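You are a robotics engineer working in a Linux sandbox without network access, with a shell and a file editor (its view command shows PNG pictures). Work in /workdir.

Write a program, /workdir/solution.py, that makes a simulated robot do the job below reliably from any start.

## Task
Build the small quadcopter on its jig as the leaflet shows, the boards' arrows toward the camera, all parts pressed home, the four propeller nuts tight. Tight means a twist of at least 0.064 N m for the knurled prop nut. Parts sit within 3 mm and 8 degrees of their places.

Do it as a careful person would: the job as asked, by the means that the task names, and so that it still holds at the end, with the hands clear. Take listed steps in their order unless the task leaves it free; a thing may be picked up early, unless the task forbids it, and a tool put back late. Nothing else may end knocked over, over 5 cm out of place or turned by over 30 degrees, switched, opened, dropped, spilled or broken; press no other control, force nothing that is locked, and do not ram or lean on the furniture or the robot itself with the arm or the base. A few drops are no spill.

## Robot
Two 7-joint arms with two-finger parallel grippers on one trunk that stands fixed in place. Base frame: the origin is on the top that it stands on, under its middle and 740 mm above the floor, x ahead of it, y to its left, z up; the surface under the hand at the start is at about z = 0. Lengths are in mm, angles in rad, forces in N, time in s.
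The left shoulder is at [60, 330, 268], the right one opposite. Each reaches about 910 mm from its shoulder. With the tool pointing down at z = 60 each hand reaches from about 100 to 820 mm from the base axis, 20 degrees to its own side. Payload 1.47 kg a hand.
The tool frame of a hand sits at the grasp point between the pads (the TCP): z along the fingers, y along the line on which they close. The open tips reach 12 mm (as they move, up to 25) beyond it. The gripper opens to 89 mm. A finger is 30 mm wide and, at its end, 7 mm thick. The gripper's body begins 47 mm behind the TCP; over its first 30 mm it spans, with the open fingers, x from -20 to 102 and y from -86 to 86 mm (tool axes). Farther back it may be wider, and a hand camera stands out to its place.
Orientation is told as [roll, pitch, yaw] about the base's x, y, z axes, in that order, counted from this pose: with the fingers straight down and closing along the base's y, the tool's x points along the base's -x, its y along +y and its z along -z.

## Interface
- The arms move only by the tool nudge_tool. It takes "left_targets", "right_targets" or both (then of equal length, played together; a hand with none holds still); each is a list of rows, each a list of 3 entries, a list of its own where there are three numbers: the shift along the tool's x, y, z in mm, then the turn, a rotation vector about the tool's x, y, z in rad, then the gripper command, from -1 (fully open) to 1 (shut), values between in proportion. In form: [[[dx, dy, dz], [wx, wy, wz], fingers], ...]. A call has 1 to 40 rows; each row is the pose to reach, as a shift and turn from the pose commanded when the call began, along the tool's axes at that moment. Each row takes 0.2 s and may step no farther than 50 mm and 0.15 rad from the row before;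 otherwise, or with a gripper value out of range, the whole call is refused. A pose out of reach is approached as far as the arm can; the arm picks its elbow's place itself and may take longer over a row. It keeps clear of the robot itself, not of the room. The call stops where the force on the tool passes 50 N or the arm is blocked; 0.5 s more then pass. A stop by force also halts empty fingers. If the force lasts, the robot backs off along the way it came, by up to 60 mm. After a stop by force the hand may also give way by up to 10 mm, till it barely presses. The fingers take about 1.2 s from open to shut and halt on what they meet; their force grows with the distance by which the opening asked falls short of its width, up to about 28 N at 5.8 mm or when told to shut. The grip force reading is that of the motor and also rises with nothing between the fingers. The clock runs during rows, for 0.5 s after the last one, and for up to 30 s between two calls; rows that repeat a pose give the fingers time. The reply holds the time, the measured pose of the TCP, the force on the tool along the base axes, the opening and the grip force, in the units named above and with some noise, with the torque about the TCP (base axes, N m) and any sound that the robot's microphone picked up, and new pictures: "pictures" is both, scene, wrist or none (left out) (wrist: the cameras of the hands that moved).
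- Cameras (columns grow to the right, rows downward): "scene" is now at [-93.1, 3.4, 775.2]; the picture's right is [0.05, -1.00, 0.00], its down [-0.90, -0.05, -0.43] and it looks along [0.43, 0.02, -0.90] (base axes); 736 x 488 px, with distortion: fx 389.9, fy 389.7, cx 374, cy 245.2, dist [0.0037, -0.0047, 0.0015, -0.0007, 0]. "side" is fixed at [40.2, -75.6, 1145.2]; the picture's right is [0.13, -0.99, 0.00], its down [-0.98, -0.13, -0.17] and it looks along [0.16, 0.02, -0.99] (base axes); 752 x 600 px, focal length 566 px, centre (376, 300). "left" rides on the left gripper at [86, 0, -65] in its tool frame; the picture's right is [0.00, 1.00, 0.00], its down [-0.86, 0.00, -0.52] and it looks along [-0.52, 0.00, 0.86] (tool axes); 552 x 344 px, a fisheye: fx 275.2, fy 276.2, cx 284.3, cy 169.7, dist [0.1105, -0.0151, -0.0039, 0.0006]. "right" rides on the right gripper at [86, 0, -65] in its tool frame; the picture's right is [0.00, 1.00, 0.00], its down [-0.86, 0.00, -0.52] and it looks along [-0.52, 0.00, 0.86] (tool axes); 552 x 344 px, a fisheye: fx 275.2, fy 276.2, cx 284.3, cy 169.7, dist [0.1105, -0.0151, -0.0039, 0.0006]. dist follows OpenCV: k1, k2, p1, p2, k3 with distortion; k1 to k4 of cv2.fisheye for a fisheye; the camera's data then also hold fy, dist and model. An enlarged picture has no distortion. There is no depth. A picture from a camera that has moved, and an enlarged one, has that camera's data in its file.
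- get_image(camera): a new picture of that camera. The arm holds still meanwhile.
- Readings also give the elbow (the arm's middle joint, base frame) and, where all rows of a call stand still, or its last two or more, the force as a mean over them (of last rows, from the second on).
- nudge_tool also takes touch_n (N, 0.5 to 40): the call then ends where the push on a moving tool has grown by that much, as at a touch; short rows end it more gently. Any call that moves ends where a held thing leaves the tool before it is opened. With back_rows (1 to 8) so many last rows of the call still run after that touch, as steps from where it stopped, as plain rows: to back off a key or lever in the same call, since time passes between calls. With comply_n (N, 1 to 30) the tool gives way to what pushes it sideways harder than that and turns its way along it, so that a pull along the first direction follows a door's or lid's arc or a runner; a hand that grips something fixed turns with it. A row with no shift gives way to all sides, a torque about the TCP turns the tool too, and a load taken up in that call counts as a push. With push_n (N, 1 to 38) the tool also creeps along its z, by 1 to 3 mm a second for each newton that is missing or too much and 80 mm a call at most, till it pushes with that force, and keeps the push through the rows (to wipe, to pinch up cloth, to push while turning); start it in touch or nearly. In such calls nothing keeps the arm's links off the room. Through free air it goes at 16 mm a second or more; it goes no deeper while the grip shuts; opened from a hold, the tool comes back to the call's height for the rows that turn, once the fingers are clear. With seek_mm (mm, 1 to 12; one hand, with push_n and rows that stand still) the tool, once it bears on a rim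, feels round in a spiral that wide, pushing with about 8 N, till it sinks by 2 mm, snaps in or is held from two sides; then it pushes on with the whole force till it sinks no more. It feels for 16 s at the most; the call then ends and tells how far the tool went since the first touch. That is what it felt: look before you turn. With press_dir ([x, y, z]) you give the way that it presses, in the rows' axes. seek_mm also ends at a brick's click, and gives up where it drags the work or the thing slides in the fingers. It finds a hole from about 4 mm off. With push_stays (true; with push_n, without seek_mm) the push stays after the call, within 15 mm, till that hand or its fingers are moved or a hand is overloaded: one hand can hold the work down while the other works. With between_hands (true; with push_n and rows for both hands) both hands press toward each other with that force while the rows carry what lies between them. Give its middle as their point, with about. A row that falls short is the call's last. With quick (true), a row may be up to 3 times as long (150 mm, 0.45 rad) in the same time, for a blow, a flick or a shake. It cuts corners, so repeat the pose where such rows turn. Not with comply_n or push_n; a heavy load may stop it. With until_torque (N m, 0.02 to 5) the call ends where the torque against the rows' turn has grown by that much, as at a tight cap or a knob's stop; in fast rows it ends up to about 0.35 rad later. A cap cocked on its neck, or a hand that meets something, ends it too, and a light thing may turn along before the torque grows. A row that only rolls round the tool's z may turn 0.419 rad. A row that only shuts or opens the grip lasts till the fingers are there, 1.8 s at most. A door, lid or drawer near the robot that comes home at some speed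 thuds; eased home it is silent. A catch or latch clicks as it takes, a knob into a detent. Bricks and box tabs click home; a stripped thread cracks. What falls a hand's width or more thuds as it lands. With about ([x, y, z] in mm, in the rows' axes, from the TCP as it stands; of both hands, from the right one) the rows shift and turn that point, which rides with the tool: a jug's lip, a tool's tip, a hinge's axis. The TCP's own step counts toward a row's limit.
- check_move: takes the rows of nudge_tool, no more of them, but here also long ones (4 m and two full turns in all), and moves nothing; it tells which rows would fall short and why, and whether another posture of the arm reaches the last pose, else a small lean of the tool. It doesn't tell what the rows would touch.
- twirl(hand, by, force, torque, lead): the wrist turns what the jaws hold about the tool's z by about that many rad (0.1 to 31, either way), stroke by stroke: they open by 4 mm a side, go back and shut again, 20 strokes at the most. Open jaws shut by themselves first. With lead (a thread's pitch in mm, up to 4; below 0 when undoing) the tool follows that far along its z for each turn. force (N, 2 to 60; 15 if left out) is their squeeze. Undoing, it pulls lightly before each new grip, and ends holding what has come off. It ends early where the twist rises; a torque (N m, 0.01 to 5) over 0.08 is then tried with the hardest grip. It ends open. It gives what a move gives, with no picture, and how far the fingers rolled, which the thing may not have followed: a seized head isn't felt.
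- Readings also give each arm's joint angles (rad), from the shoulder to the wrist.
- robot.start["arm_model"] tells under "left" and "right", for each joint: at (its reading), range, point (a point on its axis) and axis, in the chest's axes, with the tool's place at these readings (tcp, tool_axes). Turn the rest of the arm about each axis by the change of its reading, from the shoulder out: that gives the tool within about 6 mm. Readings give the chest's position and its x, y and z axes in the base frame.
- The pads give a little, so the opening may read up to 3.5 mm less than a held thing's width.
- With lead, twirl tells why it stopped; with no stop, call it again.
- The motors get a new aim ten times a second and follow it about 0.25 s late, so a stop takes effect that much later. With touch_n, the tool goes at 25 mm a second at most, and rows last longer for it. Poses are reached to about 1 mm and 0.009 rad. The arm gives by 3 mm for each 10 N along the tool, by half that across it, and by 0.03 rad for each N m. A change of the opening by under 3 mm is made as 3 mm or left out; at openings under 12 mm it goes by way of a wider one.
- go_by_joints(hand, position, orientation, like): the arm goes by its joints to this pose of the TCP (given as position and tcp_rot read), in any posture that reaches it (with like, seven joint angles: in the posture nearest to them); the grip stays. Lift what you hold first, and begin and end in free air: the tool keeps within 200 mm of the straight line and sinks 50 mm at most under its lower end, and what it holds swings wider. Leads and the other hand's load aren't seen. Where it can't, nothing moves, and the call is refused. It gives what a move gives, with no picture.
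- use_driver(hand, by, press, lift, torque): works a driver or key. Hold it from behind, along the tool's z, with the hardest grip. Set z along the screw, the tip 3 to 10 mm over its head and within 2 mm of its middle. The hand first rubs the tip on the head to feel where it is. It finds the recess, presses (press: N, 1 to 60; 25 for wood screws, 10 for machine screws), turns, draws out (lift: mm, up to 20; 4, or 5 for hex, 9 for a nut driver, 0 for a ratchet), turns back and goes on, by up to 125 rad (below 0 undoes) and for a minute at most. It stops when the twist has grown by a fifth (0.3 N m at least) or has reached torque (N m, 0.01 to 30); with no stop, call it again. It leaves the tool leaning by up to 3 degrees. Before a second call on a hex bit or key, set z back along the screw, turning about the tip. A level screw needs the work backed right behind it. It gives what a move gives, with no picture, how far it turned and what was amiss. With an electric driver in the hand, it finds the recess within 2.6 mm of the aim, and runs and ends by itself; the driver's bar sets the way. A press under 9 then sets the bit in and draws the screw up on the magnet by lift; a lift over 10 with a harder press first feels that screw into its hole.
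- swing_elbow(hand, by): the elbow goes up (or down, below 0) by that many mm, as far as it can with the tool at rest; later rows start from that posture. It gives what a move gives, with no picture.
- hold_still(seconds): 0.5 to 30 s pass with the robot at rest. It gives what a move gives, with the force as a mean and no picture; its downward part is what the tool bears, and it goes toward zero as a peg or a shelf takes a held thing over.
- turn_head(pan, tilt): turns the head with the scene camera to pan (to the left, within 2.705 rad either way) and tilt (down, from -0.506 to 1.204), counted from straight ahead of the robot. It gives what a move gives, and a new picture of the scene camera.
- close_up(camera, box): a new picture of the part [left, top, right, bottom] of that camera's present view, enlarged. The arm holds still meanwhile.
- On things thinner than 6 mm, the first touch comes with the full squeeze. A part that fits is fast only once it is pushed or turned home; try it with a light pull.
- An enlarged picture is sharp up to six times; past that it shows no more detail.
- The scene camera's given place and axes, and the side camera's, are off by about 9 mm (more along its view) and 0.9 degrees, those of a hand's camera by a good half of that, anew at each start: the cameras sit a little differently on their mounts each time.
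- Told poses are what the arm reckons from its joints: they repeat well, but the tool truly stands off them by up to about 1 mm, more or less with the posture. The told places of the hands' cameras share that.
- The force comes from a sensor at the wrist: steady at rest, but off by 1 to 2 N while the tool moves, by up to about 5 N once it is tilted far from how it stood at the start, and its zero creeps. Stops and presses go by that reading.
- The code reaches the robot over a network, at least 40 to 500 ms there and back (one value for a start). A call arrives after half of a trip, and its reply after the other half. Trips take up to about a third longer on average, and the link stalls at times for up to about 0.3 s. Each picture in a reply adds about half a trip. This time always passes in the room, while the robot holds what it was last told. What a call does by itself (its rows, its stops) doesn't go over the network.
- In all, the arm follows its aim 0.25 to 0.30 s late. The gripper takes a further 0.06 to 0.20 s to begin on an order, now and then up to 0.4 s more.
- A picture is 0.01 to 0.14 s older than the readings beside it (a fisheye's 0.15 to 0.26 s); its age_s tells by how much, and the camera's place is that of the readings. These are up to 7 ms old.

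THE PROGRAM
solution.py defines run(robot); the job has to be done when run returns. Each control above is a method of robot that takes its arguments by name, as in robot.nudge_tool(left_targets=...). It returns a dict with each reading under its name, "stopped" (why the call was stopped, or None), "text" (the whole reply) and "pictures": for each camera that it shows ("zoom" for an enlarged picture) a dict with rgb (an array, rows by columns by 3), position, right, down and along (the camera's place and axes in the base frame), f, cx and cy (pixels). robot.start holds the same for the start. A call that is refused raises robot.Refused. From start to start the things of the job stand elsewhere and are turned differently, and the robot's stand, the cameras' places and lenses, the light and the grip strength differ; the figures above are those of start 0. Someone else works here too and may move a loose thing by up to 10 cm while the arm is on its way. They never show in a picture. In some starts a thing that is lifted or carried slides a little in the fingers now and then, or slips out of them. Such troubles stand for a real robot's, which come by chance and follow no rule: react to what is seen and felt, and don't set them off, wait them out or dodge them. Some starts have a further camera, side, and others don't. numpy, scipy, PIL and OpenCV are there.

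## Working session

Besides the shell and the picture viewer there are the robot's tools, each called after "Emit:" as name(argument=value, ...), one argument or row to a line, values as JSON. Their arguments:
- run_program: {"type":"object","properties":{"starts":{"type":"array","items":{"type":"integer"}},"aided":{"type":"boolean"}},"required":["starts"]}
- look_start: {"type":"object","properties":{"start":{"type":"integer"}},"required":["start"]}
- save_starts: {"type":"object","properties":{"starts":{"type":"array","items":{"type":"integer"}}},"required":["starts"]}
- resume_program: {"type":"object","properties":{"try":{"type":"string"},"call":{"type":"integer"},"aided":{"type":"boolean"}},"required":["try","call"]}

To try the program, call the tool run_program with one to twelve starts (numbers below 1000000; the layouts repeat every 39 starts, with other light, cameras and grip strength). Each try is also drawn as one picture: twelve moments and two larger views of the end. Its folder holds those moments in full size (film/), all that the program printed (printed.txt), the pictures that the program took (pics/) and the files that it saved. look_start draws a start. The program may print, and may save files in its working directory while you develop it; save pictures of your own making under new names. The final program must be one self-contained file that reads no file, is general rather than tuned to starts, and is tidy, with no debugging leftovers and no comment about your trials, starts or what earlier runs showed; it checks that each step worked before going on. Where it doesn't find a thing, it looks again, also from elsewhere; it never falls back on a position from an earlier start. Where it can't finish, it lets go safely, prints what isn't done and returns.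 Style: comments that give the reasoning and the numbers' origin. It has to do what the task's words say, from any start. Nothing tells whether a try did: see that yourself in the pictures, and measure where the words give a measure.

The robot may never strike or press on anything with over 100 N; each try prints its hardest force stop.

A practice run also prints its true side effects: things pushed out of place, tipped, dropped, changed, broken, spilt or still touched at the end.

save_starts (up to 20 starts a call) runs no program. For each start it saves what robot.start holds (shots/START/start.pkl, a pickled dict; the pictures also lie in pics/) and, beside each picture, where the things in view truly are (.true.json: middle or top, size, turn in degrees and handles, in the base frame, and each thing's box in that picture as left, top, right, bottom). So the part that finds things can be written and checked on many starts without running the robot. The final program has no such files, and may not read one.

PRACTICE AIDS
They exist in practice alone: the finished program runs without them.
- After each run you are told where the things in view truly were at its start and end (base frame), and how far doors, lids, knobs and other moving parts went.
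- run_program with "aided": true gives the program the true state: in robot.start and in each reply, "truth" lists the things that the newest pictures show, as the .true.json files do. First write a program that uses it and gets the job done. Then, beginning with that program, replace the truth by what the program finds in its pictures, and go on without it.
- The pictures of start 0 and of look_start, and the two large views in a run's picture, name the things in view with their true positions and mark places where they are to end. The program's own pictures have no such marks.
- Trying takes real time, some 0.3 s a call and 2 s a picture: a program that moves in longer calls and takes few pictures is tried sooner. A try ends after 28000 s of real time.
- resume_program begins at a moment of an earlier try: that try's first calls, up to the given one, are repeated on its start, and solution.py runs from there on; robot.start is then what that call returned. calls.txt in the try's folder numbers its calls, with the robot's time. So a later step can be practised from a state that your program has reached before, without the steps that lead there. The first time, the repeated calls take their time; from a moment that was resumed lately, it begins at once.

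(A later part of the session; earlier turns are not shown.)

```bash
cd /workdir && cat src/45_finding.py src/50_arm.py
```

```text
# ---------------------------------------------------------------------------------------------
# Finding things: colour tells where to look, the edges tell whether it is there.
# ---------------------------------------------------------------------------------------------

def blobs(view, tint, size, level, most=14):
    """Where patches of a colour, about size mm across, lie at that height; the clearest first."""
    sigma = size / 3 * view.scale(view.on_level(view.size / 2, level))
    shrink = max(1, int(sigma / 2))
    mask = cv2.blur(view.tint(tint).astype(np.float32), (shrink, shrink))[::shrink, ::shrink]
    inner, outer = (cv2.GaussianBlur(mask, (0, 0), k * sigma / shrink) for k in (1, 2))
    standing_out = inner - outer
    peaks = np.argwhere((standing_out == ndimage.maximum_filter(standing_out, 7)) & (standing_out > 0.03))
    peaks = peaks[np.argsort(-standing_out[tuple(peaks.T)])][:most]
    return view.on_level(shrink * peaks[:, ::-1], level)


def colour_share(view, kind, pose):
    """How fully a part at this pose shows its colours; three of four spots count as all."""
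    return np.prod([min(1.0, 1.3 * view.lookup(view.tint(colour), carry(pose, spots)).mean())
                    for colour, spots in kind.colours.items()])


def headings(kind, step):
    """Turns that move a part's rim by step mm, over one period."""
    count = max(1, int(kind.period * kind.radius / step))
    return np.arange(count) * kind.period / count


def match(view, kind, poses, reach, grain):
    """The best of these poses, slid by up to reach mm, with its merit from edges and colour."""
    found = [(score * (0.25 + 0.75 * colour_share(view, kind, pose)), pose)
             for score, pose in search(view, kind.shape, poses, reach, grain)]
    return max(found, key=lambda entry: entry[0], default=(0.0, poses[0]))


def swivelled(kind, pose, angles):
    """The pose turned about the vertical through the part's middle."""
    middle = shift(*carry(pose, kind.middle))
    return [middle @ turn(z=angle) @ inverse(middle) @ pose for angle in angles]


def locate(view, kind, poses, reach):
    """(merit, pose) of a part that lies within reach of one of these poses, in two rounds."""
    pose = match(view, kind, poses, reach, 0.6)[1]
    angles = np.arange(-4, 5) * 0.5 / kind.radius if kind.period else [0]
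    return match(view, kind, swivelled(kind, pose, angles), 2.0, 0.3)


def sightings(view, kind, wanted):
    """Parts of a kind that a view may show, at the places that wanted lets pass."""
    grain = max(0.7, 1.0 / view.scale(view.on_level(view.size / 2, 0)))
    (colour, marks), found = next(iter(kind.colours.items())), []
    for rest in kind.rests:
        spots = carry(rest, marks)
        middle, size = spots.mean(0), np.sort(np.ptp(spots[:, :2], axis=0)).mean() + 6
        places = blobs(view, colour, size, middle[2])
        for place in places[wanted(places)]:
            poses = [shift(*place) @ turn(z=angle) @ shift(*-middle) @ rest for angle in headings(kind, 4.0)]
            merit, pose = match(view, kind, poses, 3 + 0.3 * size, grain)
            # The first rest is the usual one; another has to fit clearly better.
            found.append(Part(kind, pose, merit if rest is kind.rests[0] else 0.9 * merit))
    return found


def find_frame(view):
    """(merit, pose) of the frame. Two of its red motor caps, side by side, propose a pose.

    From afar its two ends look alike, so the pose is given with x toward the robot.
    """
    best = 0.0, None
    caps = blobs(view, "red", 22, FRAME_HEIGHT + 16)
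    for (first, second), i in itertools.product(itertools.permutations(caps, 2), range(4)):
        a, b = np.array(MOTORS[i - 1]), np.array(MOTORS[i])
        if abs(np.linalg.norm(second - first) - np.linalg.norm(b - a)) > 6:
            continue
        angle = np.arctan2(*(second - first)[1::-1]) - np.arctan2(*(b - a)[::-1])
        pose = shift(*(first + second) / 2) @ turn(z=angle) @ shift(*-(a + b) / 2, -16)
        if view.lookup(view.tint("red"), carry(pose, np.c_[MOTORS, np.full(4, 16)])).sum() >= 3:
            best = max([best] + search(view, FRAME, [pose], 5, 1.0), key=lambda entry: entry[0])
    merit, pose = best
    return merit, (pose if pose is None or pose[0, 0] < 0 else pose @ turn(z=np.pi))


def home_in(view, shape, pose, reach, depth):
    """(score, pose) of the frame in the view of a camera whose own place is not known yet.

    It may show up to reach mm aside, and depth mm nearer or farther than the camera is told.
    """
    sight = unit(pose[:3, 3] - view.eye)
    for share, (farther, angle) in itertools.product((1, 0.5, 0.2), ((depth, 0), (0, 0.08))):
        poses = [shift(*sight * farther * step) @ pose @ turn(z=angle * step) for step in np.linspace(-share, share, 9)]
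        score, pose = (search(view, shape, poses, reach * share ** 2 + 3, 0.5 + 0.5 * share) or [(0.0, pose)])[0]
    return score, pose


def find_leaflet(view, frame):
    """The leaflet's pose. It stands about 200 mm behind the frame and faces it."""
    poses = [frame @ shift(-200, 0, -FRAME_HEIGHT) @ turn(z=angle) for angle in np.radians(np.arange(-20, 21))]
    found = search(view, LEAFLET, poses, 100, 2.0 * max(1.0, 0.5 / view.scale(poses[0][:3, 3])))
    return found[0][1] if found and found[0][0] > 0.3 else poses[20]


def arrow_turn(view, pose):
    """(clearness, turn) that brings a board's x along its white arrow.

    The arrow spans from (8, +-6) to (17, 0). Each row and column of the pattern sums to
    nothing, so only slanted edges score, and chips and glare do not.
    """
    spots = grid_of(np.arange(8.5, 17.1, 0.5), np.arange(-6, 6.1, 0.5), [5.8])
    pattern = 1.0 * (np.abs(spots[:, 1]) < (17 - spots[:, 0]) * 6 / 9).reshape(18, -1)
    pattern -= pattern.mean(0)
    pattern -= pattern.mean(1)[:, None]
    colours = np.array([view.sample(view.project(carry(pose @ turn(z=i * np.pi / 2), spots))) for i in range(4)])
    light = np.log(colours.min(2) + 10)
    light = np.maximum(light, np.median(light))                # dark chips count as plain board
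    scores = light @ pattern.ravel() / np.sum(pattern ** 2)
    return scores.max() - max(0.0, np.sort(scores)[-2]), turn(z=scores.argmax() * np.pi / 2)


def led_turn(view, pose):
    """(clearness, pose) of a lying receiver, turned so that its z leaves the face with the LED."""
    middle = shift(*RECEIVER.middle)
    best = 0.0, pose
    for i in range(4):
        turned = pose @ middle @ turn(x=i * np.pi / 2) @ inverse(middle)
        if unit(view.eye - turned[:3, 3]) @ turned[:3, 2] > 0.2:
            colours = view.sample(view.project(carry(turned, grid_of(range(-4, 5), range(-7, 8), [18.3]))))
            green = np.log((colours[:, 1] + 5) / (colours[:, ::2].mean(1) + 5))
            best = max(best, (np.sort(green)[-5] - np.median(green), turned), key=lambda entry: entry[0])
    return best


def along_blades(view, kind, pose):
    """A propeller's pose, turned to where its colour lies round the hub."""
    angles = np.radians(np.arange(-30, 31))
    radii = np.r_[-34:-11, 12:35]
    points = np.stack([np.outer(np.cos(angles), radii), np.outer(np.sin(angles), radii),
                       np.full((len(angles), len(radii)), 4.5)], -1)
    weight = view.lookup(view.tint(*kind.colours), carry(pose, points)).sum(1)
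    return pose @ turn(z=weight @ angles / max(1, weight.sum()))


def overlap(first, second):
    """Whether two sightings claim the same spot. The antenna alone may lie on another part."""
    apart = np.linalg.norm(first.centre() - second.centre())
    if apart > first.kind.radius + second.kind.radius or (first.kind is ANTENNA) != (second.kind is ANTENNA):
        return False
    if first.kind is second.kind and apart < 0.7 * first.kind.radius:
        return True
    for one, other in ((first, second), (second, first)):
        footprint = cv2.convexHull(other.cloud()[:, :2].astype(np.float32))
        if cv2.pointPolygonTest(footprint, tuple(one.centre()[:2]), True) > -4:
            return True
    return False


def measure(part, views):
    """Refines a loose part's pose from close views. Tells whether it is known well enough now."""
    kind, view = part.kind, views[-1]
    if kind is ANTENNA:
        # It may lie with an end on something; two views tell its height and slope.
        head = kind.colours["green"].mean(0)
        level = shift(*carry(part.pose, head)) @ turn(z=np.arctan2(part.pose[1, 2], part.pose[0, 2]))
        fits = []
        for rest in kind.rests:
            start = level @ shift(*-carry(rest, head)[:2], -level[2, 3]) @ rest
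            pose = locate(view, kind, swivelled(kind, start, np.arange(-3, 4) * 0.07), 10)[1]
            fits.append(refine(views, kind.shape, pose, (0.5, 3, 3, 0.05, 0.08, 0.001) * np.array([6, 1, 1, 1, 1, 1]),
                               pose @ shift(z=33), reaches=(3, 2, 1.5, 1, 0.6, 0.4)))
        fit = max(fits, key=lambda fit: fit.share)
        part.pose = fit.pose
        return len(views) > 1 and fit.share > 0.5
    pose = locate(view, kind, swivelled(kind, part.pose, np.arange(-2, 3) * 2.5 / kind.radius), 4)[1]
    fit = refine([view], kind.shape, pose, (2, 2, 0.3, 0.003, 0.003, 0.05 if kind.period else 0.001))
    part.pose = fit.pose
    if fit.share < 0.55:
        return False
    if kind in PROPELLERS:
        part.pose = along_blades(view, kind, along_blades(view, kind, part.pose))
    if kind in BOARDS:
        clearness, quarter = arrow_turn(view, part.pose)
        part.pose = part.pose @ quarter
        return clearness > 0.15
    if kind is RECEIVER:
        clearness, part.pose = led_turn(view, part.pose)
        return clearness > 0.1
    return True


def hand_eye(shots, shape, frame):
    """The hand camera's error and the frame's pose that agree best with (tool pose, picture) shots, or None."""
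    def mount(error):
        return HAND_CAMERA @ as_pose(error) @ inverse(HAND_CAMERA)

    def mismatch(unknowns):
        pose = as_pose([*unknowns[6:9], 0, 0, unknowns[9]])
        # The camera is told to within about 8 mm and 0.01 rad; the table is the base's level.
        terms = [unknowns[:6] / [8, 8, 8, 0.01, 0.01, 0.01], [(unknowns[8] - FRAME_HEIGHT) / 0.2]]
        for tool, in_camera, weights in sights:
            seen = tool @ mount(unknowns[:6]) @ in_camera
            terms.append(weights @ np.r_[(seen - pose)[:3, 3], as_step(seen @ inverse(pose))[3:]])
        return np.concatenate(terms)

    unknowns = np.r_[np.zeros(6), frame[:2, 3], FRAME_HEIGHT, heading(frame)]
    for attempt in range(4):
        frame, sights = as_pose([*unknowns[6:9], 0, 0, unknowns[9]]), []
        for tool, picture in shots:
            camera = tool @ mount(unknowns[:6])
            view = View(picture, camera @ inverse(tool))
            start = frame if attempt else home_in(view, shape, frame, 60, 30)[1]
            fit = refine([view], shape, start, (4, 4, 4, 0.02, 0.02, 0.03), reaches=(2, 1.5, 1, 0.7, 0.5, 0.5))
            if fit.share > 0.45:
                # The arm's own pose is good to about 0.4 mm and 0.002 rad.
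                spread = np.linalg.inv(fit.info + 1e-6 * np.eye(6)) + np.diag([0.4] * 3 + [0.002] * 3) ** 2
                sights.append((tool, inverse(camera) @ fit.pose, np.linalg.inv(np.linalg.cholesky(spread))))
        unknowns = least_squares(mismatch, unknowns, loss="soft_l1", f_scale=2.0).x
    if len(sights) < 3:
        return None
    frame, error = as_pose([*unknowns[6:9], 0, 0, unknowns[9]]), mount(unknowns[:6])
    # These close views also tell the frame's front from its rear.
    views = [View(picture, tool @ error @ inverse(tool)) for tool, picture in shots]
    return error, max(frame, frame @ turn(z=np.pi),
                      key=lambda pose: sum(search(view, shape, [pose], 1)[0][0] for view in views))


# ---------------------------------------------------------------------------------------------
# The arms.
# ---------------------------------------------------------------------------------------------

FULL_OPENING = 89.0
FINGER_HALF_WIDTH = 16.0
HAND_CAMERA = shift(86, 0, -65)                     # its place in the tool frame
HAND_CAMERA_AXIS = np.array([-0.517, 0.0, 0.856])


class Trouble(Exception):
    """A step did not go as planned and has to be tried anew."""


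class Hopeless(Exception):
    """A step cannot be done."""


def tip_reach(opening):
    """How far the tips reach beyond the TCP; measured by touching the table."""
    return np.interp(opening, [0, 16, 28, 40, 55, 70, 89], [24.3, 25.2, 25.1, 24.2, 22.4, 18.7, 12.2])


def finger_shape(opening, closed=None):
    """The fingers with their links, and the room they pass in closing; measured in pictures."""
    closed = opening if closed is None else closed
    tip, shape = tip_reach(closed), []
    for side in (1, -1):
        for width, thickness, back, front in ((32, 7, 41, 0), (20, 13.7, 48, 10.5)):
            inner, outer = closed / 2, opening / 2 + thickness
            shape.append(box(width, outer - inner, tip - back, tip - front, (0, side * (inner + outer) / 2)))
        shape.append(rod((0, side * (opening / 2 + 10), tip - 51), (0, side * (opening / 2 + 43), tip - 70), 14))
    return shape


@functools.lru_cache(None)
def hand_model(opening, closed):
    """The hand up to the wrist, as solids and as points."""
    fingers = finger_shape(opening, closed)
    body = [box(55, 104, -100, -47, (3.5, 0)), box(76, 104, -155, -100), box(26, 60, -121, -82, (-46, 0)),
            box(76, 34, -100, -64, (69, 0)), cylinder(96, -290, -155)]
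    return fingers + body, np.vstack([cloud_of(fingers, 5), cloud_of(body, 16)])


class Kinematics:
    """The arm model that the robot tells, used to choose postures."""

    def __init__(self, model, chest):
        self.at, self.limits = np.array(model["at"]), np.array(model["range"])
        self.points = np.array(model["point"]) + chest
        self.axes = unit(np.array(model["axis"]))
        self.tool = shift(*(np.array(model["tcp"]) + chest))
        self.tool[:3, :3] = Rotation.from_matrix(np.array(model["tool_axes"]).T).as_matrix()
        self.base = self.points[0] * [1, 1, 0]

    def forward(self, q):
        """The tool's pose, and a point on each joint's axis with that axis."""
        chain, points, axes = np.eye(4), [], []
        for point, axis, angle in zip(self.points, self.axes, q - self.at):
            points.append(chain[:3, :3] @ point + chain[:3, 3])
            axes.append(chain[:3, :3] @ axis)
            joint = turn(*(axis * angle))
            joint[:3, 3] = point - joint[:3, :3] @ point
            chain = chain @ joint
        return chain @ self.tool, np.array(points), np.array(axes)

    def _solve(self, pose, swivel):
        """Joint angles for a pose with the elbow up and the third joint at swivel, or None."""
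        x, y, _ = pose[:3, 3] - 200 * pose[:3, 2] - self.base
        q = np.array([np.arctan2(y, x) * self.axes[0, 2] - swivel, 0.2, swivel, 2.1, 0, 1.0, 0])
        q[6] = as_step(inverse(self.forward(q)[0]) @ pose)[5] * np.sign(self.axes[6] @ self.tool[:3, 2])
        free = [0, 1, 3, 4, 5, 6]
        for _ in range(30):
            now, points, axes = self.forward(q)
            error = np.r_[(pose - now)[:3, 3] / 300, cv2.Rodrigues(pose[:3, :3] @ now[:3, :3].T)[0].ravel()]
            if np.abs(error).max() < 2e-3:
                q[[0, 4, 6]] = wrap(q[[0, 4, 6]])
                return q
            slopes = np.vstack([np.cross(axes, now[:3, 3] - points).T / 300, axes.T])[:, free]
            step = slopes.T @ np.linalg.solve(slopes @ slopes.T + 1e-4 * np.eye(6), error)
            q[free] += step / max(1.0, np.abs(step).max() / 0.4)
        return None

    def posture(self, pose):
        """Joint angles for a pose, off the joints' ends and with a bent elbow, or None.

        Near the base the elbow folds fully; swinging it aside gains some room there.
        """
        spare = np.array([0.1, 0.1, 0.1, 0.01, 0.1, 0.1, 0.2])
        for swivel in (0.0, 0.4, -0.4, 0.8, -0.8):
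            q = self._solve(pose, swivel)
            if q is None or q[3] < 0.75 or abs(q[6]) > self.limits[6, 1] - spare[6]:
                return None
            if np.all(q > self.limits[:, 0] + spare) and np.all(q < self.limits[:, 1] - spare):
                return q
        return None


class Arm:
    """One arm with its gripper and hand camera."""

    def __init__(self, robot, side):
        self.robot, self.side = robot, side
        self.kin = Kinematics(robot.start["arm_model"][side], np.array(robot.start["chest position"]))
        self.lens = robot.start["pictures"][side]
        self.mount = np.eye(4)              # error of the told camera, in the tool frame
        self.frame = None                   # the frame's pose as this arm measures it
        self.wood = WOOD_RATIOS
        self.allowed = {}                   # the robot's answers about poses near its body
        self.note(robot.start)
        self.aim = self.pose                # the commanded pose, which rows count from
        self.opening = self.width           # the commanded opening

    def note(self, reply):
        self.reply = reply
        self.pose = shift(*reply[self.side + "_position"])
        self.pose[:3, :3] = Rotation.from_euler("xyz", reply[self.side + "_tcp_rot"]).as_matrix()
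        self.pose = self.pose @ FINGERS_DOWN
        self.q = np.array(reply[self.side + "_joint angles"])
        self.width = reply[self.side + "_grip_width"]
        self.squeeze = reply[self.side + "_gripper_force"]
        self.force = np.array(reply[self.side + "_ft_force"])
        self.twist = reply[self.side + "_wrist_torque"][2]
        return reply

    def _rows(self, steps, opening):
        grip = float(np.clip(1 - 2 * opening / FULL_OPENING, -1, 1))
        return {self.side + "_targets": [[step[:3].tolist(), step[3:].tolist(), grip] for step in steps]}

    def _line(self, poses, pace):
        """Rows along straight lines through the poses, at most pace mm and 0.14 rad apart."""
        steps, last, back = [], self.aim, inverse(self.aim)
        for pose in poses:
            step = as_step(inverse(last) @ pose)
            count = int(max(1, np.ceil(np.linalg.norm(step[:3]) / pace), np.ceil(np.linalg.norm(step[3:]) / 0.14)))
            count = min(count, 40 // len(poses))
            steps += [as_step(back @ last @ as_pose(step * i / count)) for i in range(1, count + 1)]
            last = pose
        return self._rows(steps, self.opening)

    def can_glide(self, pose):
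        return "fall short" not in self.robot.check_move(**self._line([pose], 1000))["text"]

    def is_allowed(self, pose, opening):
        """Whether the robot's own check finds any posture for the pose."""
        key = round(opening), *np.rint(pose[:3] * [20, 20, 20, 0.3]).ravel()
        if key not in self.allowed:
            text = self.robot.check_move(**self._rows([as_step(inverse(self.aim) @ pose)], opening))["text"]
            self.allowed[key] = "no clear posture" not in text
        return self.allowed[key]

    def _arrived(self, pose):
        """Tells whether a move reached the pose, and works out what is commanded now.

        A stop leaves that on the move's line. An arm that presses stands off it, by up to 0.7 mm
        for each newton; one that is off without pressing has fallen short and stays where it is.
        """
        line, way = (pose - self.aim)[:3, 3], (self.pose - self.aim)[:3, 3]
        if self.reply["stopped"]:
            pose = self.aim @ as_pose(as_step(inverse(self.aim) @ pose) * (way @ line) / max(line @ line, 1.0))
        off = as_step(inverse(pose) @ self.pose)
        give = 0.0 if self.reply["stopped"] else np.linalg.norm(self.force)
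        near = np.linalg.norm(off[:3]) < 3 + 0.8 * give and np.linalg.norm(off[3:]) < 0.03 + 0.003 * give
        self.aim = pose if near else self.pose
        return near and not self.reply["stopped"]

    def glide(self, *poses, opening=None, pace=45.0, **options):
        """Moves in straight lines. Tells whether the last pose was reached."""
        if opening is not None:
            self.opening = opening
        self.note(self.robot.nudge_tool(**self._line(poses, pace), **options))
        return self._arrived(poses[-1])

    def roll(self, angle, opening, **options):
        """Sets the opening, then rolls about the tool's z in the longest rows allowed for that."""
        self.opening = opening
        angles = np.linspace(0, angle, int(abs(angle) / 0.41) + 2)
        rows = self._rows([np.r_[np.zeros(5), wrap(a)] for a in angles], opening)
        self.note(self.robot.nudge_tool(**rows, **options))
        return self._arrived(self.aim @ turn(z=angle))

    def set_opening(self, opening):
        self.glide(self.aim, opening=opening)
        return self.width

    def lowest(self):
        """The height of the fingers' lowest corner."""
        return carry(self.aim, hand_model(round(self.opening), round(self.opening))[1])[:, 2].min()

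    def heard_snap(self):
        return "heard: snap" in self.reply["text"]

    def twirl(self, **options):
        """Turns what is between the fingers. Tells whether its twist ended that."""
        self.note(self.robot.twirl(hand=self.side, **options))
        self.aim, self.opening = self.pose, self.width
        return "twist" in (self.reply["stopped"] or "")

    def swing(self, pose, q):
        """Goes by the joints into posture q. Tells whether it got there."""
        angles = Rotation.from_matrix((pose @ FINGERS_DOWN)[:3, :3]).as_euler("xyz")
        try:
            self.note(self.robot.go_by_joints(hand=self.side, position=pose[:3, 3].tolist(),
                                              orientation=angles.tolist(), like=q.tolist()))
        except self.robot.Refused:
            return False
        return self._arrived(pose)

    def photo(self, point, radius):
        """An enlarged picture from the hand camera of what lies within radius of a point."""
        lens = self.lens
        ray = carry(inverse(self.pose @ self.mount @ HAND_CAMERA), point)
        ray = np.array([ray[1], ray @ np.cross(HAND_CAMERA_AXIS, [0, 1, 0]), ray @ HAND_CAMERA_AXIS])
        angle = np.arctan2(np.hypot(*ray[:2]), ray[2])
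        bent = angle * (1 + sum(k * angle ** (2 * i + 2) for i, k in enumerate(lens["dist"])))
        middle = np.array([lens["cx"], lens["cy"]]) + lens["f"] * bent * unit(ray[:2])
        size = np.array(lens["rgb"].shape[1::-1])
        half = np.clip(lens["f"] * np.arctan(radius / np.linalg.norm(ray)), 26, size[1] / 2 - 1)
        middle = np.clip(middle, half, size - half)
        reply = self.robot.close_up(camera=self.side, box=np.r_[middle - half, middle + half].tolist())
        return reply["pictures"]["zoom"]

    def view(self, point, radius):
        """The same as a View, with the camera's error taken out and the fingers as screens."""
        return View(self.photo(point, radius), self.pose @ self.mount @ inverse(self.pose),
                    placed(finger_shape(self.width + 1), self.pose), self.wood)
```

```bash
cd /workdir && cat src/55_room.py src/58_moving.py
```

```text
# ---------------------------------------------------------------------------------------------
# What stands where, and how near a hand would come to it.
# ---------------------------------------------------------------------------------------------

# In a close view true parts match with 0.5 to 0.9, from the head with 0.4 and more.
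# Chance likenesses seldom reach 0.45.
LEAST_MERIT, FAIR_MERIT, SURE_MERIT = 0.3, 0.42, 0.55
TALLEST_LOOSE = 32          # a guard
TALLEST_NEAR = 90           # the boxes by the leaflet and the finished quadcopter

# The workplace round the jig, x toward the robot and y to its right. The table's edge lies 395 mm
# before the jig and the wall as far behind it. The neighbouring places begin 450 mm to its left
# and 570 mm to its right, and their charts, 260 mm tall, a little farther out.
WORKPLACE = np.array([[-320, -460], [390, 560]])
BOUNDS = [box(200, 4000, 0, 2000, (-480, 0)), box(500, 1000, 0, 275, (-200, -1045)),
          box(400, 1000, 0, 275, (-300, 1085))]
# The cardboard boxes on either side of the leaflet, to within 15 mm. They look too like the table to be seen.
BOXES = [box(140, 132, 0, 80, (-296, -343)), box(120, 190, 0, 90, (-312, 410))]


class Room:
    """The jig's surroundings. place is the frame's rough pose with x toward the robot."""

    def __init__(self, place, leaflet, bases):
        self.frame = place
        self.table = place @ shift(z=-FRAME_HEIGHT)
        self.loose = []                     # Parts on the table
        self.mounted = []                   # Parts on the frame, in the frame's own axes
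        self.rack = {}                      # solids under the propellers that were seen on pegs
        self.leaflet = placed(LEAFLET, leaflet)
        # The head's post: pedestal, neck, bracket and pole. Each arm's flange, column and plugs.
        self.plinths = [cylinder(102, 0, 62), cylinder(66, 62, 94), box(194, 50, 93, 120, (-21, 0)),
                        cylinder(72, 90, 128, (-84, 0)), rod((0, 0, 120), (-140, 0, 650), 32)]
        for x, y, _ in bases:
            self.plinths += [cylinder(128, 0, 10, (x, y)), cylinder(100, 0, 160, (x, y)), box(60, 60, 0, 55, (x - 75, y))]
        # Above the columns the shoulders swing.
        self.robot = list(self.plinths)
        for x, y, _ in bases:
            self.robot += [cylinder(130, 150, 200, (x, y)), cylinder(200, 200, 340, (x, y))]
        # The leaflet is only known from afar, so it counts as 5 mm nearer.
        self.tall = placed(LEAFLET, leaflet @ shift(5)) + self.robot + placed(BOUNDS + BOXES, self.table)
        self.footprints = self.plinths + placed(BOXES, self.table) + placed([box(200, 400, 0, 9, (-115, 0))], leaflet)
        self.fixed_cloud = cloud_of(FRAME + JIG)
        self.overviews, self.last_sight = [], None

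    def add(self, part):
        self.loose.append(part)
        if part.kind in PROPELLERS and part.pose[2, 3] > PEG_HEIGHT - 3 and part.merit > 0.5:
            self.rack[tuple(np.rint(part.pose[:2, 3] / 25))] = cylinder(92, 0, 8.5, part.pose[:2, 3])

    def assembly(self):
        """The frame with what is mounted, in its own axes."""
        return FRAME + [solid for part in self.mounted for solid in part.shape()]

    def on_table(self, points):
        """Which points lie where a part of the kit could."""
        local = carry(inverse(self.table), points)[:, :2]
        inside = np.all((local > WORKPLACE[0]) & (local < WORKPLACE[1]), axis=1)
        solids = self.footprints + placed(JIG[:1], self.frame)
        return inside & (np.min([solid.distance(points * [1, 1, 0] + [0, 0, 4]) for solid in solids], axis=0) > 5)

    def table_points(self, pitch):
        points = carry(self.table, grid_of(*(np.arange(*span, pitch) for span in WORKPLACE.T), [0]))
        return points[self.on_table(points)]

    def needed(self, kind):
        return sum(seat.kind is kind for seat in SEATS) - sum(part.kind is kind for part in self.mounted)

    def wanting(self):
        """The kinds of which fewer have been seen for sure than are still needed."""
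        return [kind for kind in KINDS
                if sum(part.kind is kind and part.merit > SURE_MERIT for part in self.loose) < self.needed(kind)]

    def likely(self):
        """The loose parts, without the doubtful sightings that exceed the number still needed."""
        return [part for part in self.loose if part.merit > SURE_MERIT or self.needed(part.kind) > sum(
            other.kind is part.kind and other.merit > part.merit for other in self.loose)]

    def cloud_near(self, point, without=()):
        """Points on all low things that a hand at this point could meet."""
        clouds = [carry(self.frame, cloud) for cloud in [self.fixed_cloud] + [p.cloud() for p in self.mounted]]
        clouds += [part.cloud() for part in self.likely() if part not in without]
        clouds += [cloud_of([solid], 5) for solid in self.rack.values()]
        points = np.vstack(clouds)
        # The hand widens upward, so tall things count from farther off.
        return points[np.hypot(*(points - point)[:, :2].T) < 70 + 2.5 * points[:, 2]]

    def masked(self, view):
        """Where a view shows the quadcopter, its jig, the leaflet or the robot."""
        return view.covered(placed(self.assembly() + JIG, self.frame) + self.leaflet + self.plinths + view.screens, 1)

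    def hidden(self, points, eye, screens=()):
        """Which points something tall hides from eye."""
        return np.any([solid.hides(points, eye) for solid in [*self.tall, *screens]], axis=0)

    @staticmethod
    def bare(view):
        return cv2.morphologyEx(view.tint("wood").astype(np.uint8), cv2.MORPH_CLOSE, np.ones((5, 5))) > 0

    def known(self, view):
        """Where a view shows bare table, the rack or a loose part that has been found."""
        solids = [solid for part in self.likely() for solid in part.shape()]
        return self.bare(view) | view.covered(solids + list(self.rack.values()), 3)

    def sight(self, view):
        """A view with the masks of where it shows nothing unknown, and where it is blocked."""
        fixed = view.covered(placed(self.assembly() + JIG, self.frame) + self.leaflet, 3)
        return view, self.known(view) | fixed, view.covered(view.screens, 2)

    def seen_free(self, points):
        """Which points a camera has looked through. For low ones the newest sight decides."""
        free = np.zeros(len(points), bool)
        for view, clear, _ in self.overviews:
            free |= view.lookup(clear, points)
        if self.last_sight:
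            view, clear, hidden = self.last_sight
            free &= ~view.lookup(~hidden, points) | (points[:, 2] > TALLEST_LOOSE)
            free |= view.lookup(clear & ~hidden, points)
        return free

    def gap_to_tall(self, points):
        return min(solid.distance(points).min() for solid in self.tall)

    def clearance(self, points):
        """How far these points of a hand and its load are from all that they could meet in passing."""
        return min(points[:, 2].min() - TALLEST_NEAR + 5, self.gap_to_tall(points))

    def risk(self, tool, opening, closed, cloud):
        """What it costs to have the hand at this pose among the points of cloud; inf: it would hit."""
        solids, points = hand_model(opening, closed)
        points, cloud = carry(tool, points), carry(inverse(tool), cloud)
        near = np.inf
        if points[:, 2].min() < 0:
            return np.inf
        for solid in solids:
            close = cloud[np.abs(cloud[:, 2] - solid.pose[2, 3]) < np.linalg.norm(solid.half) + 10]
            near = min(near, solid.distance(close).min(initial=np.inf))
            if near < 0.6:
                return np.inf
        far = self.gap_to_tall(points)
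        if far < 2:
            return np.inf
        unseen = ~self.seen_free(points[points[:, 2] < TALLEST_NEAR])
        return 10 * np.exp(-near / 2.5) + 10 * np.exp(-far / 15) + 0.25 * unseen.sum()


# ---------------------------------------------------------------------------------------------
# Getting about. One arm works at a time, while the other waits aside.
# ---------------------------------------------------------------------------------------------

ARM_CHANGE_COST = 4


class Mover:
    def __init__(self, robot):
        self.arms = [Arm(robot, "left"), Arm(robot, "right")]
        self.active = None                  # the arm that is not parked
        self.room = None                    # known after the first look round
        self.failed = []                    # (arm, tool pose) that turned out not to work

    @staticmethod
    def parking(arm):
        """A pose high up beside the robot, out of the head's sight and the other arm's way."""
        side = np.sign(arm.kin.base[1])
        return shift(*(arm.kin.base + [-34, 430 * side, 400])) @ turn(z=0.05 * side) @ FINGERS_DOWN

    def use(self, arm):
        """Makes this the working arm (or none) and parks the other."""
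        if self.active not in (None, arm):
            self.travel(self.active, self.parking(self.active))
        self.active = arm

    @staticmethod
    def hand_points(arm, load=None):
        """Points on the hand and on its load, in the tool frame."""
        points = hand_model(10 * int(arm.opening / 10 + 1), 20)[1][::2]
        return points if load is None else np.vstack([points, load[::4]])

    def lifted(self, arm, tool, load=None):
        """The pose above this one at which hand and load pass over all low things."""
        lowest = carry(tool, self.hand_points(arm, load))[:, 2].min()
        return shift(z=max(0.0, TALLEST_NEAR + 13 - lowest)) @ tool

    def workable(self, arm, tool, opening):
        """Whether the arm can take this pose, with the fingers that far open, and rise from it."""
        for other, pose in self.failed:
            if (other is arm and np.linalg.norm((pose - tool)[:2, 3]) < 30
                    and np.linalg.norm(as_step(inverse(pose) @ tool)[3:]) < 0.5):
                return False
        # The robot keeps its fingertips 85 mm off the axes of the arms' bases; near its body it is asked.
        tips = carry(tool, grid_of([0], (-opening / 2 - 3, opening / 2 + 3), [tip_reach(opening)]))
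        if min(np.hypot(*(tips - other.kin.base)[:, :2].T).min() for other in self.arms) < 83:
            return False
        poses = tool, self.lifted(arm, tool)
        if any(arm.kin.posture(pose) is None for pose in poses):
            return False
        near_body = min(solid.distance(carry(tool, [[0, 0, -60]]))[0] for solid in self.room.robot) < 120
        return not near_body or all(arm.is_allowed(pose, opening) for pose in poses)

    def arm_cost(self, arm, tool):
        """Changing arms and long turns take time; the ends of the reach and the other arm cramp it."""
        cost = 0.3 * abs(wrap(heading(tool) - heading(arm.aim))) if arm is self.active else ARM_CHANGE_COST
        for other in self.arms:
            reach = np.hypot(*(tool[:3, 3] - other.kin.base)[:2])
            cost += max(0, 250 - reach) / 20 + max(0, reach - 620) / 25 if other is arm else max(0, 260 - reach) / 14
        return cost

    @staticmethod
    def routes(arm, goal):
        """Ways to a goal as lists of poses: the direct one, then ever higher ones, also drawn in."""
        def drawn_in(pose):
            out = (pose[:3, 3] - arm.kin.base) * [1, 1, 0]
            return shift(*(380 * unit(out) - out)) @ pose

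        yield [goal]
        for height in (190, 260, 340, 410):
            first, last = (shift(z=max(0.0, height - pose[2, 3])) @ pose for pose in (arm.aim, goal))
            yield from ([last, goal], [first, goal], [first, last, goal], [first, drawn_in(first), last, goal],
                        [first, drawn_in(last), last, goal], [first, drawn_in(first), drawn_in(last), last, goal])

    def legs(self, arm, route, points, least):
        """(pose, posture) for each leg of a route, or None if it passes nearer to something than least.

        Short and upright legs go in a straight line and have no posture; the others go by the joints.
        """
        legs, here, now = [], arm.aim, arm.q
        shares = np.linspace(0.06, 0.94, 12)
        for pose in route:
            way, step, q = (pose - here)[:3, 3], as_step(inverse(here) @ pose), arm.kin.posture(pose)
            if q is None:
                return None
            straight = np.linalg.norm(way[:2]) < 70 and np.linalg.norm(step[3:]) < 0.3 and abs(q[6] - now[6]) < 1.5
            passed = (here @ as_pose(share * step) if straight else arm.kin.forward(now + share * (q - now))[0]
                      for share in shares)
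            if any(self.room.clearance(carry(tool, points)) < least for tool in passed):
                return None
            if np.abs(step).max() > 1e-3:
                legs.append((pose, None if straight else q))
            here, now = pose, q
        return legs

    def travel(self, arm, goal, load=None):
        """Lifts the hand and brings it to a pose in free air."""
        start = self.lifted(arm, arm.aim, load)
        if start[2, 3] > arm.aim[2, 3] + 6 and not arm.glide(start, pace=30):
            raise Trouble(f"the {arm.side} hand was stopped on its way up")
        points = self.hand_points(arm, load)
        # Where start or goal lie close to something, the way need not keep farther off than they do.
        least = min([8] + [self.room.clearance(carry(pose, points)) - 3 for pose in (arm.aim, goal)])
        plans = (self.legs(arm, route, points, least) for route in self.routes(arm, goal))
        for legs in itertools.islice((legs for legs in plans if legs is not None), 3):
            if all(arm.glide(pose) if q is None else arm.swing(pose, q) for pose, q in legs):
                return
            if arm.reply["stopped"]:
                break
        self.failed.append((arm, goal))
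        raise Trouble(f"the {arm.side} hand did not get through")
```

```bash
cd /workdir && cat src/60_seeing.py; cat dev/hooks.py
```

```text
# ---------------------------------------------------------------------------------------------
# Looking: the head's camera finds things, the hands' cameras measure them.
# ---------------------------------------------------------------------------------------------

LOOK_HEIGHT = 135           # of the TCP for a look from above


class Lookout:
    """Keeps the Room up to date."""

    def __init__(self, robot, mover):
        self.robot, self.mover, self.room = robot, mover, None
        self.head_view = None
        self.scene_correction, self.scene_wood = np.eye(4), WOOD_RATIOS
        self.unexplored = np.zeros((0, 3))  # points of the table that no camera has made out
        self.dismissed = []                 # sightings of the head that a close look did not bear out

    # The first look round

    def scene_tiles(self, points, count):
        """count by count overlapping enlargements of where the head sees these points."""
        pixels = self.head_view.project(points)
        low, high = np.clip([pixels.min(0), pixels.max(0)], 0, self.head_view.size)
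        step = (high - low) / (count + 0.25)
        corners = (low + step * index for index in itertools.product(range(count), repeat=2))
        boxes = (np.r_[corner, np.minimum(corner + 1.25 * step, high)] for corner in corners)
        return [self.robot.close_up(camera="scene", box=box.tolist())["pictures"]["zoom"] for box in boxes]

    def spot_frame(self):
        """Finds the frame with the head's camera, turning the head if need be; gives pose and picture."""
        pan, tilt = self.robot.start["head pan, tilt"]
        for more_pan, more_tilt in ((0, 0), (0, -0.25), (0.6, -0.1), (-0.6, -0.1)):
            picture = self.robot.turn_head(pan=pan + more_pan, tilt=tilt + more_tilt)["pictures"]["scene"]
            self.scene_wood = wood_colour(picture["rgb"])[2]
            self.head_view = View(picture, wood=self.scene_wood)
            doubled = dict(picture, rgb=cv2.resize(picture["rgb"], None, fx=2, fy=2, interpolation=cv2.INTER_CUBIC),
                           **{key: 2 * picture[key] for key in ("f", "cx", "cy")})
            rough = find_frame(View(doubled, wood=self.scene_wood))[1]
            if rough is not None:
                picture, = self.scene_tiles(carry(rough, ring_of(140, 0)), 1)
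                merit, frame = find_frame(View(picture, wood=self.scene_wood))
                if merit > LEAST_MERIT:
                    return frame, picture
        raise Trouble("the frame is not to be seen")

    def survey(self):
        """Finds the frame, the leaflet and the parts."""
        mover = self.mover
        for arm in mover.arms:
            # The hands start high up, so they can swing aside at once.
            arm.swing(mover.parking(arm), arm.kin.posture(mover.parking(arm)))
        rough, picture = self.spot_frame()
        leaflet = find_leaflet(self.head_view, rough)
        self.room = mover.room = Room(rough, leaflet, [arm.kin.base for arm in mover.arms])
        for arm in mover.arms:
            mover.travel(arm, mover.parking(arm))
        tiles = self.scene_tiles(self.room.table_points(40), 3)
        self.take_up(min(mover.arms, key=lambda arm: mover.arm_cost(arm, rough)))
        # The frame as the hand measured it tells how the head's camera is off.
        view, frame = View(picture), self.room.frame
        start = rough if frame[0, 0] < 0 else rough @ turn(z=np.pi)
        seen = refine([view], FRAME, frame, (6, 6, 9, 0.012, 0.012, 0.012), view.pose, start, (3, 2, 1.5, 1, 1, 0.7))
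        self.scene_correction = frame @ inverse(seen.pose)
        self.take_in_scene(tiles)

    def frame_shots(self, arm, height, angles):
        """(tool pose, picture) of the frame with the hand turned by each of these angles."""
        place, shots = self.room.frame[:3, 3], []
        above = shift(*place[:2], height) @ turn(z=np.arctan2(*(place - arm.kin.base)[1::-1]))
        for angle, aside in zip(angles, (35, -35, 35, -35)):
            tools = (above @ shift(-nearer, aside) @ turn(z=angle + np.pi) @ FINGERS_DOWN for nearer in (0, 50, 100))
            for tool in (tool for tool in tools if self.mover.workable(arm, tool, arm.opening)):
                with contextlib.suppress(Trouble):
                    self.mover.travel(arm, tool)
                    shots.append((arm.pose, arm.photo(place, 120)))
                    break
        return shots

    def take_up(self, arm):
        """Makes this the working arm. The first time, finds how its camera sits, and the frame.

        Four pictures with the hand turned tell the two apart; where they fail, four more are taken.
        """
        room = self.room
        self.mover.use(arm)
        if arm.frame is not None:
            return
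        shots = self.frame_shots(arm, 160, (-2.3, -0.8, 0.8, 2.3))
        found = (hand_eye(shots, room.assembly(), room.frame)
                 or hand_eye(shots + self.frame_shots(arm, 210, (1.8, 0.4, -0.4, -1.8)), room.assembly(), room.frame))
        if found is None:
            raise Trouble(f"the {arm.side} hand's camera cannot make out the frame")
        arm.mount, arm.frame = found
        arm.wood = np.median([wood_colour(picture["rgb"])[2] for _, picture in shots], axis=0)
        room.frame = arm.frame

    # Keeping track of the loose parts

    def take_in(self, views, kinds, barred=()):
        """Looks for these kinds in the views, and forgets parts that are not where they were."""
        room, found, shown = self.room, [], []
        masks = [room.masked(view) for view in views]
        for (view, masked), part in itertools.product(zip(views, masks), room.loose):
            if view.lookup(~masked, part.cloud()[::10]).mean() > 0.8:
                merit, pose = locate(view, part.kind, swivelled(part.kind, part.pose, (-0.1, 0, 0.1)), 12)
                found.append(Part(part.kind, pose, merit))
                shown.append(part)
        room.loose = [part for part in room.loose if part not in shown]
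        for kind in [kind for kind in KINDS if kind in kinds or any(p.kind is kind and p.merit < 0.5 for p in found)]:
            for view, masked in zip(views, masks):
                found += sightings(view, kind, lambda points: room.on_table(points) & ~view.lookup(masked, points))
        # A large part that convinces goes first, since a patch on it may look like a small one.
        for part in sorted(found, key=lambda part: -part.merit - (part.merit > FAIR_MERIT and part.kind.radius > 25)):
            rivals = room.loose + [other for other in barred if other.kind is part.kind]
            if (part.merit > LEAST_MERIT and room.on_table(part.centre()[None])[0]
                    and not any(overlap(part, other) for other in rivals)):
                room.add(part)

    def take_in_scene(self, tiles):
        room = self.room
        views = [View(picture, self.scene_correction, wood=self.scene_wood) for picture in tiles]
        self.take_in(views, KINDS, self.dismissed)
        room.overviews, room.last_sight = [room.sight(view) for view in views], None
        points = room.table_points(12)
        self.unexplored = points[~np.any([view.lookup(room.known(view), points) for view in views], axis=0)]

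    def look_down_on(self, point, dislike, height=LOOK_HEIGHT):
        """Brings a hand camera over a point and gives its arm. dislike rates a place of the camera."""
        mover, options = self.mover, []
        for arm, yaw, back in itertools.product(mover.arms, np.arange(16) * np.pi / 8, (0, 60, -50, 125)):
            tool = shift(point[0], point[1], height) @ turn(z=yaw) @ FINGERS_DOWN @ shift(back)
            eye = (tool @ HAND_CAMERA)[:3, 3]
            if not self.room.hidden(np.array([point]), eye)[0]:
                options.append((mover.arm_cost(arm, tool) + abs(back) / 40 + dislike(eye), arm, tool))
        possible = ((arm, tool) for _, arm, tool in sorted(options, key=lambda option: option[0])
                    if self.room.clearance(carry(tool, mover.hand_points(arm))) > 15
                    and mover.workable(arm, tool, arm.opening))
        for arm, tool in itertools.islice(possible, 4):
            try:
                self.take_up(arm)
                mover.travel(arm, tool)
                return arm
            except Trouble as trouble:
                print(f"Trying another view: {trouble}.")
        raise Trouble("no hand camera gets there")

    def look_round(self, arm, point, radius, kind):
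        view = arm.view(point, radius)
        self.take_in([view], [kind] + self.room.wanting())
        self.room.last_sight = self.room.sight(view)
        return view

    def explore(self, kind):
        """Looks with a hand at a patch of table that has not been made out; large and near ones first."""
        room, points = self.room, self.unexplored
        sizes = spatial.KDTree(points).query_ball_point(points, 40, return_length=True)
        aim = points[np.argmax(sizes - np.linalg.norm(points - room.frame[:3, 3], axis=1) / 8)]
        apart = np.linalg.norm(points - aim, axis=1)
        done = apart < 110
        try:
            arm = self.look_down_on(aim, lambda eye: 30 * room.hidden(points[done], eye).mean(), height=220)
            view = self.look_round(arm, aim, 160, kind)
            # A part at the edge of what is hidden may show too little of itself.
            blocked = ~view.shows(view.project(points)) | room.hidden(points, view.eye, view.screens)
            done &= (apart < 25) | (spatial.KDTree(points[blocked]).query(points)[0] > 20)
        except Trouble as trouble:
            print(f"A patch of the table stays unseen: {trouble}.")
        self.unexplored = points[~done]

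    def find(self, kind):
        """A loose part of this kind, measured.

        If none is known, the head looks again. Then come the doubtful sightings, and the patches
        of the table that the head cannot make out; and all that once more.
        """
        mover, scans = self.mover, 0
        for _ in range(80):
            known = [part for part in self.room.loose if part.kind is kind and (scans or part.merit > FAIR_MERIT)]
            if known:
                try:
                    return self.examine(min(known, key=lambda part: mover.arm_cost(mover.active or mover.arms[0], part.pose)
                                            - 100 * min(part.merit, SURE_MERIT)))
                except Trouble as trouble:
                    print(f"Looking on: {trouble}.")
            elif scans and len(self.unexplored):
                self.explore(kind)
            elif scans < 2:
                self.dismissed = [] if scans else self.dismissed
                mover.use(None)
                self.take_in_scene(self.scene_tiles(self.room.table_points(40), 3))
                scans += 1
            else:
                break
        raise Hopeless(f"no {kind.name} is to be seen")

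    def examine(self, part):
        """Measures a loose part and its surroundings from close by; gives it as it is now."""
        if part.measured:
            return part
        kind, place = part.kind, part.centre()
        try:
            arm = self.look_down_on(place, self.dislike_for(part, []))
            self.look_round(arm, place, 110, kind)
            found = [other for other in self.room.loose
                     if other.kind is kind and other.merit > FAIR_MERIT
                     and np.linalg.norm(other.centre() - place) < 25]
            if not found:
                raise Trouble(f"the {kind.name} is not where it was seen")
            part, views = found[0], []
            for _ in range(4):
                if views:
                    arm = self.look_down_on(part.centre(), self.dislike_for(part, views))
                views.append(arm.view(part.centre(), kind.radius + 10))
                if measure(part, views):
                    part.measured = True
                    return part
            raise Trouble(f"the {kind.name} cannot be made out")
        except Trouble:
            self.dismissed.append(part)
            self.room.loose = [other for other in self.room.loose if other.kind is not kind or not overlap(other, part)]
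            raise

    def dislike_for(self, part, views):
        """A look should show the whole part, and another one another side; the receiver's LED shows on a slant."""
        centre, cloud = part.centre(), part.cloud()[::20]
        earlier = [np.arctan2(*(view.eye - centre)[1::-1]) for view in views]
        face = np.arctan2(part.pose[1, 1], part.pose[0, 1])

        def dislike(eye):
            x, y, z = eye - centre
            direction, slant = np.arctan2(y, x), np.arctan2(np.hypot(x, y), z)
            cost = 40 * self.room.hidden(cloud, eye).mean() + sum(4 * np.cos(direction - other) for other in earlier)
            if part.kind is RECEIVER and part.is_lying():
                cost += 4 * abs(np.cos(2 * (direction - face))) + 10 * abs(slant - 0.65)
            return cost
        return dislike




# ---- development hooks ----
import os, pickle, time, sys
np.set_printoptions(precision=2, suppress=True, linewidth=170)
os.makedirs('dbg', exist_ok=True)
LOG = open('log.txt', 'a'); START = int(os.getcwd().split('start')[-1]) if 'start' in os.getcwd() else -1
class Logged:
    def __init__(s, robot, n=0, start=None): s._r = robot; s.n = n; s.start = start or robot.start; s.Refused = robot.Refused; s.t = 0; s.t0 = time.time(); s.truth = None
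    def __getstate__(s): return {'n': s.n, 'start': s.start, 'truth': None}
    def __getattr__(s, name):
        if name.startswith('_'): raise AttributeError(name)
        f = getattr(s._r, name)
        def call(**k):
            try: r = f(**k)
            except s.Refused as e: log('REFUSED', name, e); raise
            s.n += 1
            s.t = r.get('time_s', s.t)
            if r.get('truth'): s.truth = r['truth']
            extra = [l for l in r['text'].split('\n') if l and not l.startswith(('left', 'right', 'chest', 'head', 'time_s', 'picture', 'truth')) and name not in ('close_up', 'turn_head', 'check_move') and 'every row is in reach' not in l and not ('touch_n' in k and 'has grown' in l)]
            if extra: log(name, [e[:170] for e in extra])
            if name == 'check_move' and 'short' in r['text'] and sys._getframe(1).f_code.co_name == 'can_glide': log(r['text'])
            return r
        return call
R = None
def log(*a): _print(f'[{R.n} {R.t:.0f}s {time.time()-R.t0:.0f}r]', *a, flush=True, file=LOG)
_print = print
def print(*a):
    log('>>>>', *a)
    if not a[0].startswith('Mounted'): _print(a[0][:200])
def overlay(view, items, name):
    im = np.clip(view.rgb * min(2.5, 110 / view.rgb.mean()), 0, 255).astype(np.uint8)
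    for shape, pose in items:
        for u, v in view.edges_of(shape, pose, 1.0)[1]: cv2.circle(im, (int(u * 16), int(v * 16)), 10, (0, 255, 255), -1, cv2.LINE_AA, 4)
    cv2.imwrite(f'dbg/{R.n:04d}_{name}.jpg', im[..., ::-1])
DEG = np.array([1, 1, 1, 57.3, 57.3, 57.3])
def logfit(who, fit, view, shape, pose, axes, more=''):
    ax = shift(*pose[:3, 3]) if axes is None else axes
    log(f'  fit {who} {fit.share:.2f}', as_step(inverse(ax) @ fit.pose @ inverse(pose) @ ax) * DEG, more); overlay(view, [(shape, fit.pose)], who)
_refine, _best_fit = refine, best_fit
def refine(views, shape, pose, slack, axes=None, *a, **k):
    fit = _refine(views, shape, pose, slack, axes, *a, **k); who = sys._getframe(1).f_code.co_name
    if who not in ('hand_eye', 'best_fit', '<listcomp>'): logfit(who, fit, views[-1], shape, pose, axes)
    return fit
def best_fit(view, shape, poses, reach, slack, axes=None):
    fit = _best_fit(view, shape, poses, reach, slack, axes); who = sys._getframe(1).f_code.co_name
    kind = next(k for k in KINDS if k.shape is shape)
    logfit(who, fit, view, shape, poses[0], axes, f'colour {colour_share(view, kind, fit.pose):.2f}')
    pickle.dump(dict(pose=view.pose, kind=KINDS.index(kind), poses=poses, reach=reach, slack=slack, axes=axes, who=who, wood=view.wood,
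                     screens=[(s.is_round, s.pose, s.half, s.bore, s.edges) for s in view.screens], f=view.f, centre=view.centre,
                     jpg=cv2.imencode('.png', view.rgb.astype(np.uint8))[1]), open(f'dbg/{R.n:04d}_{who}.pkl', 'wb'))
    return fit
def traced(owner, name, show):
    f = getattr(owner, name) if not isinstance(owner, dict) else owner[name]
    static = not isinstance(owner, dict) and isinstance(owner.__dict__[name], staticmethod)
    def g(*a, **k):
        t = time.time(); r = f(*a, **k); x = show(r, *a, **k)
        if x is not None: log(name, x, f'({time.time()-t:.0f}r)')
        return r
    if isinstance(owner, dict): owner[name] = g
    else: setattr(owner, name, staticmethod(g) if static else g)
def brief(p): return f"{p.kind.name[:4]}{np.rint(p.centre()).astype(int).tolist()}{p.merit*100:.0f}".replace(' ', '')
def movetext(m): return m and f"{m.arm.side} {brief(m.part)} cost {m.cost:.1f} w {m.width} margin {m.margin} lean {np.pi-lean(m.part.pose@m.grip):.2f}->{np.pi-lean(m.goal@m.grip):.2f} goal {m.goal[:3,3]} {'seat' if m.seat else 'TABLE'}"
def glidetext(r, arm, *poses, **k):
    if 'touch_n' in k or not r:
        return f"    {'ok  ' if r else 'stop'} touch {k.get('touch_n')} off {(arm.pose - poses[-1])[:3, 3]} F {arm.reply[arm.side + '_ft_force']} w {arm.width} sq {arm.squeeze}"
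    if len(poses) == 3: return f'    twist {arm.twist} w {arm.width}'
traced(globals(), 'hand_eye', lambda r, *a: 'FAILED' if r is None else (as_step(inverse(HAND_CAMERA) @ r[0] @ HAND_CAMERA) * DEG, r[1][:3, 3], round(heading(r[1]) * 57.3, 2)))
traced(globals(), 'arrow_turn', lambda r, *a: round(float(r[0]), 2))
traced(globals(), 'led_turn', lambda r, *a: round(float(r[0]), 2))
traced(Lookout, 'take_in_scene', lambda r, b, *a: ' '.join(brief(p) for p in sorted(b.room.loose, key=lambda p: p.kind.name)))
traced(Lookout, 'look_round', lambda r, b, arm, pt, *a: f'{arm.side} {np.rint(pt)} ' + ' '.join(brief(p) for p in b.room.loose if np.linalg.norm(p.centre() - pt) < 140))
traced(Job, 'next_move', lambda r, *a: movetext(r) or 'none')
traced(Hands, 'pick', lambda r, j, m: f'width {m.arm.width} force {m.arm.squeeze}')
traced(Arm, 'glide', glidetext)
traced(Arm, 'swing', lambda r, arm, pose, q: None if r else f'FAILED to {pose[:3, 3]} at {arm.pose[:3, 3]}')
traced(Arm, 'twirl', lambda r, arm, **k: f'{r} at {arm.pose[:3, 3]}')
class P(pickle.Pickler):
    def persistent_id(s, o):
        if isinstance(o, Kind): return ('k', KINDS.index(o))
        if isinstance(o, Seat): return ('s', SEATS.index(o))
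        if isinstance(o, type) and o.__name__ in globals() and globals()[o.__name__] is o: return ('c', o.__name__)
class U(pickle.Unpickler):
    def persistent_load(s, i): return KINDS[i[1]] if i[0] == 'k' else SEATS[i[1]] if i[0] == 's' else globals()[i[1]]
def checkpoint(job, i):
    room = job.mover.room
    for v in [x[0] for x in room.overviews + ([room.last_sight] if room.last_sight else [])]:
        v._fields, v._tints, v.rgb, v.smooth = {}, None, None, None
    job.lookout.head_view._fields, job.lookout.head_view._tints = {}, None
    P(open(f'dbg/state_{R.n}.pkl', 'wb')).dump((job, i))
    log('==== step', i, SEATS[i].name if i < len(SEATS) else 'end')
def begin(robot, resume):
    global R
    if resume:
        job, i = U(open(f'/workdir/runs/{resume[0]}/dbg/state_{resume[1]}.pkl', 'rb')).load(); R = job.lookout.robot
        R._r, R.Refused, R.t, R.t0 = robot, robot.Refused, 0, time.time()
        return job, i
    R = Logged(robot); job = Job(R); job.survey()
    return job, 0
RESUME, STEPS = None, range(20)
def run(robot):
    job, first = begin(robot, RESUME)
    try:
        for i in STEPS:
            if i >= first: checkpoint(job, i); job.mount(SEATS[i])
    except (Trouble, Hopeless, robot.Refused) as reason:
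        print(f'STOPPING at {i}: {reason}')
    job.withdraw(); log('==== end')
traced(Arm, 'roll', lambda r, arm, a, o, **k: f'{r} {a:.2f} q {arm.q} at {arm.pose[:3, 3]} F {arm.force} tw {arm.twist} w {arm.width}' if o == 0 or not r else None)
_nos = set()
traced(Arm, 'is_allowed', lambda r, arm, p, o: None if r or len(arm.allowed) in _nos or _nos.add(len(arm.allowed)) else f'NO {arm.side} {o} {p[:3, 3]} z {p[:3, 2]} x {p[:3, 0]}')
```

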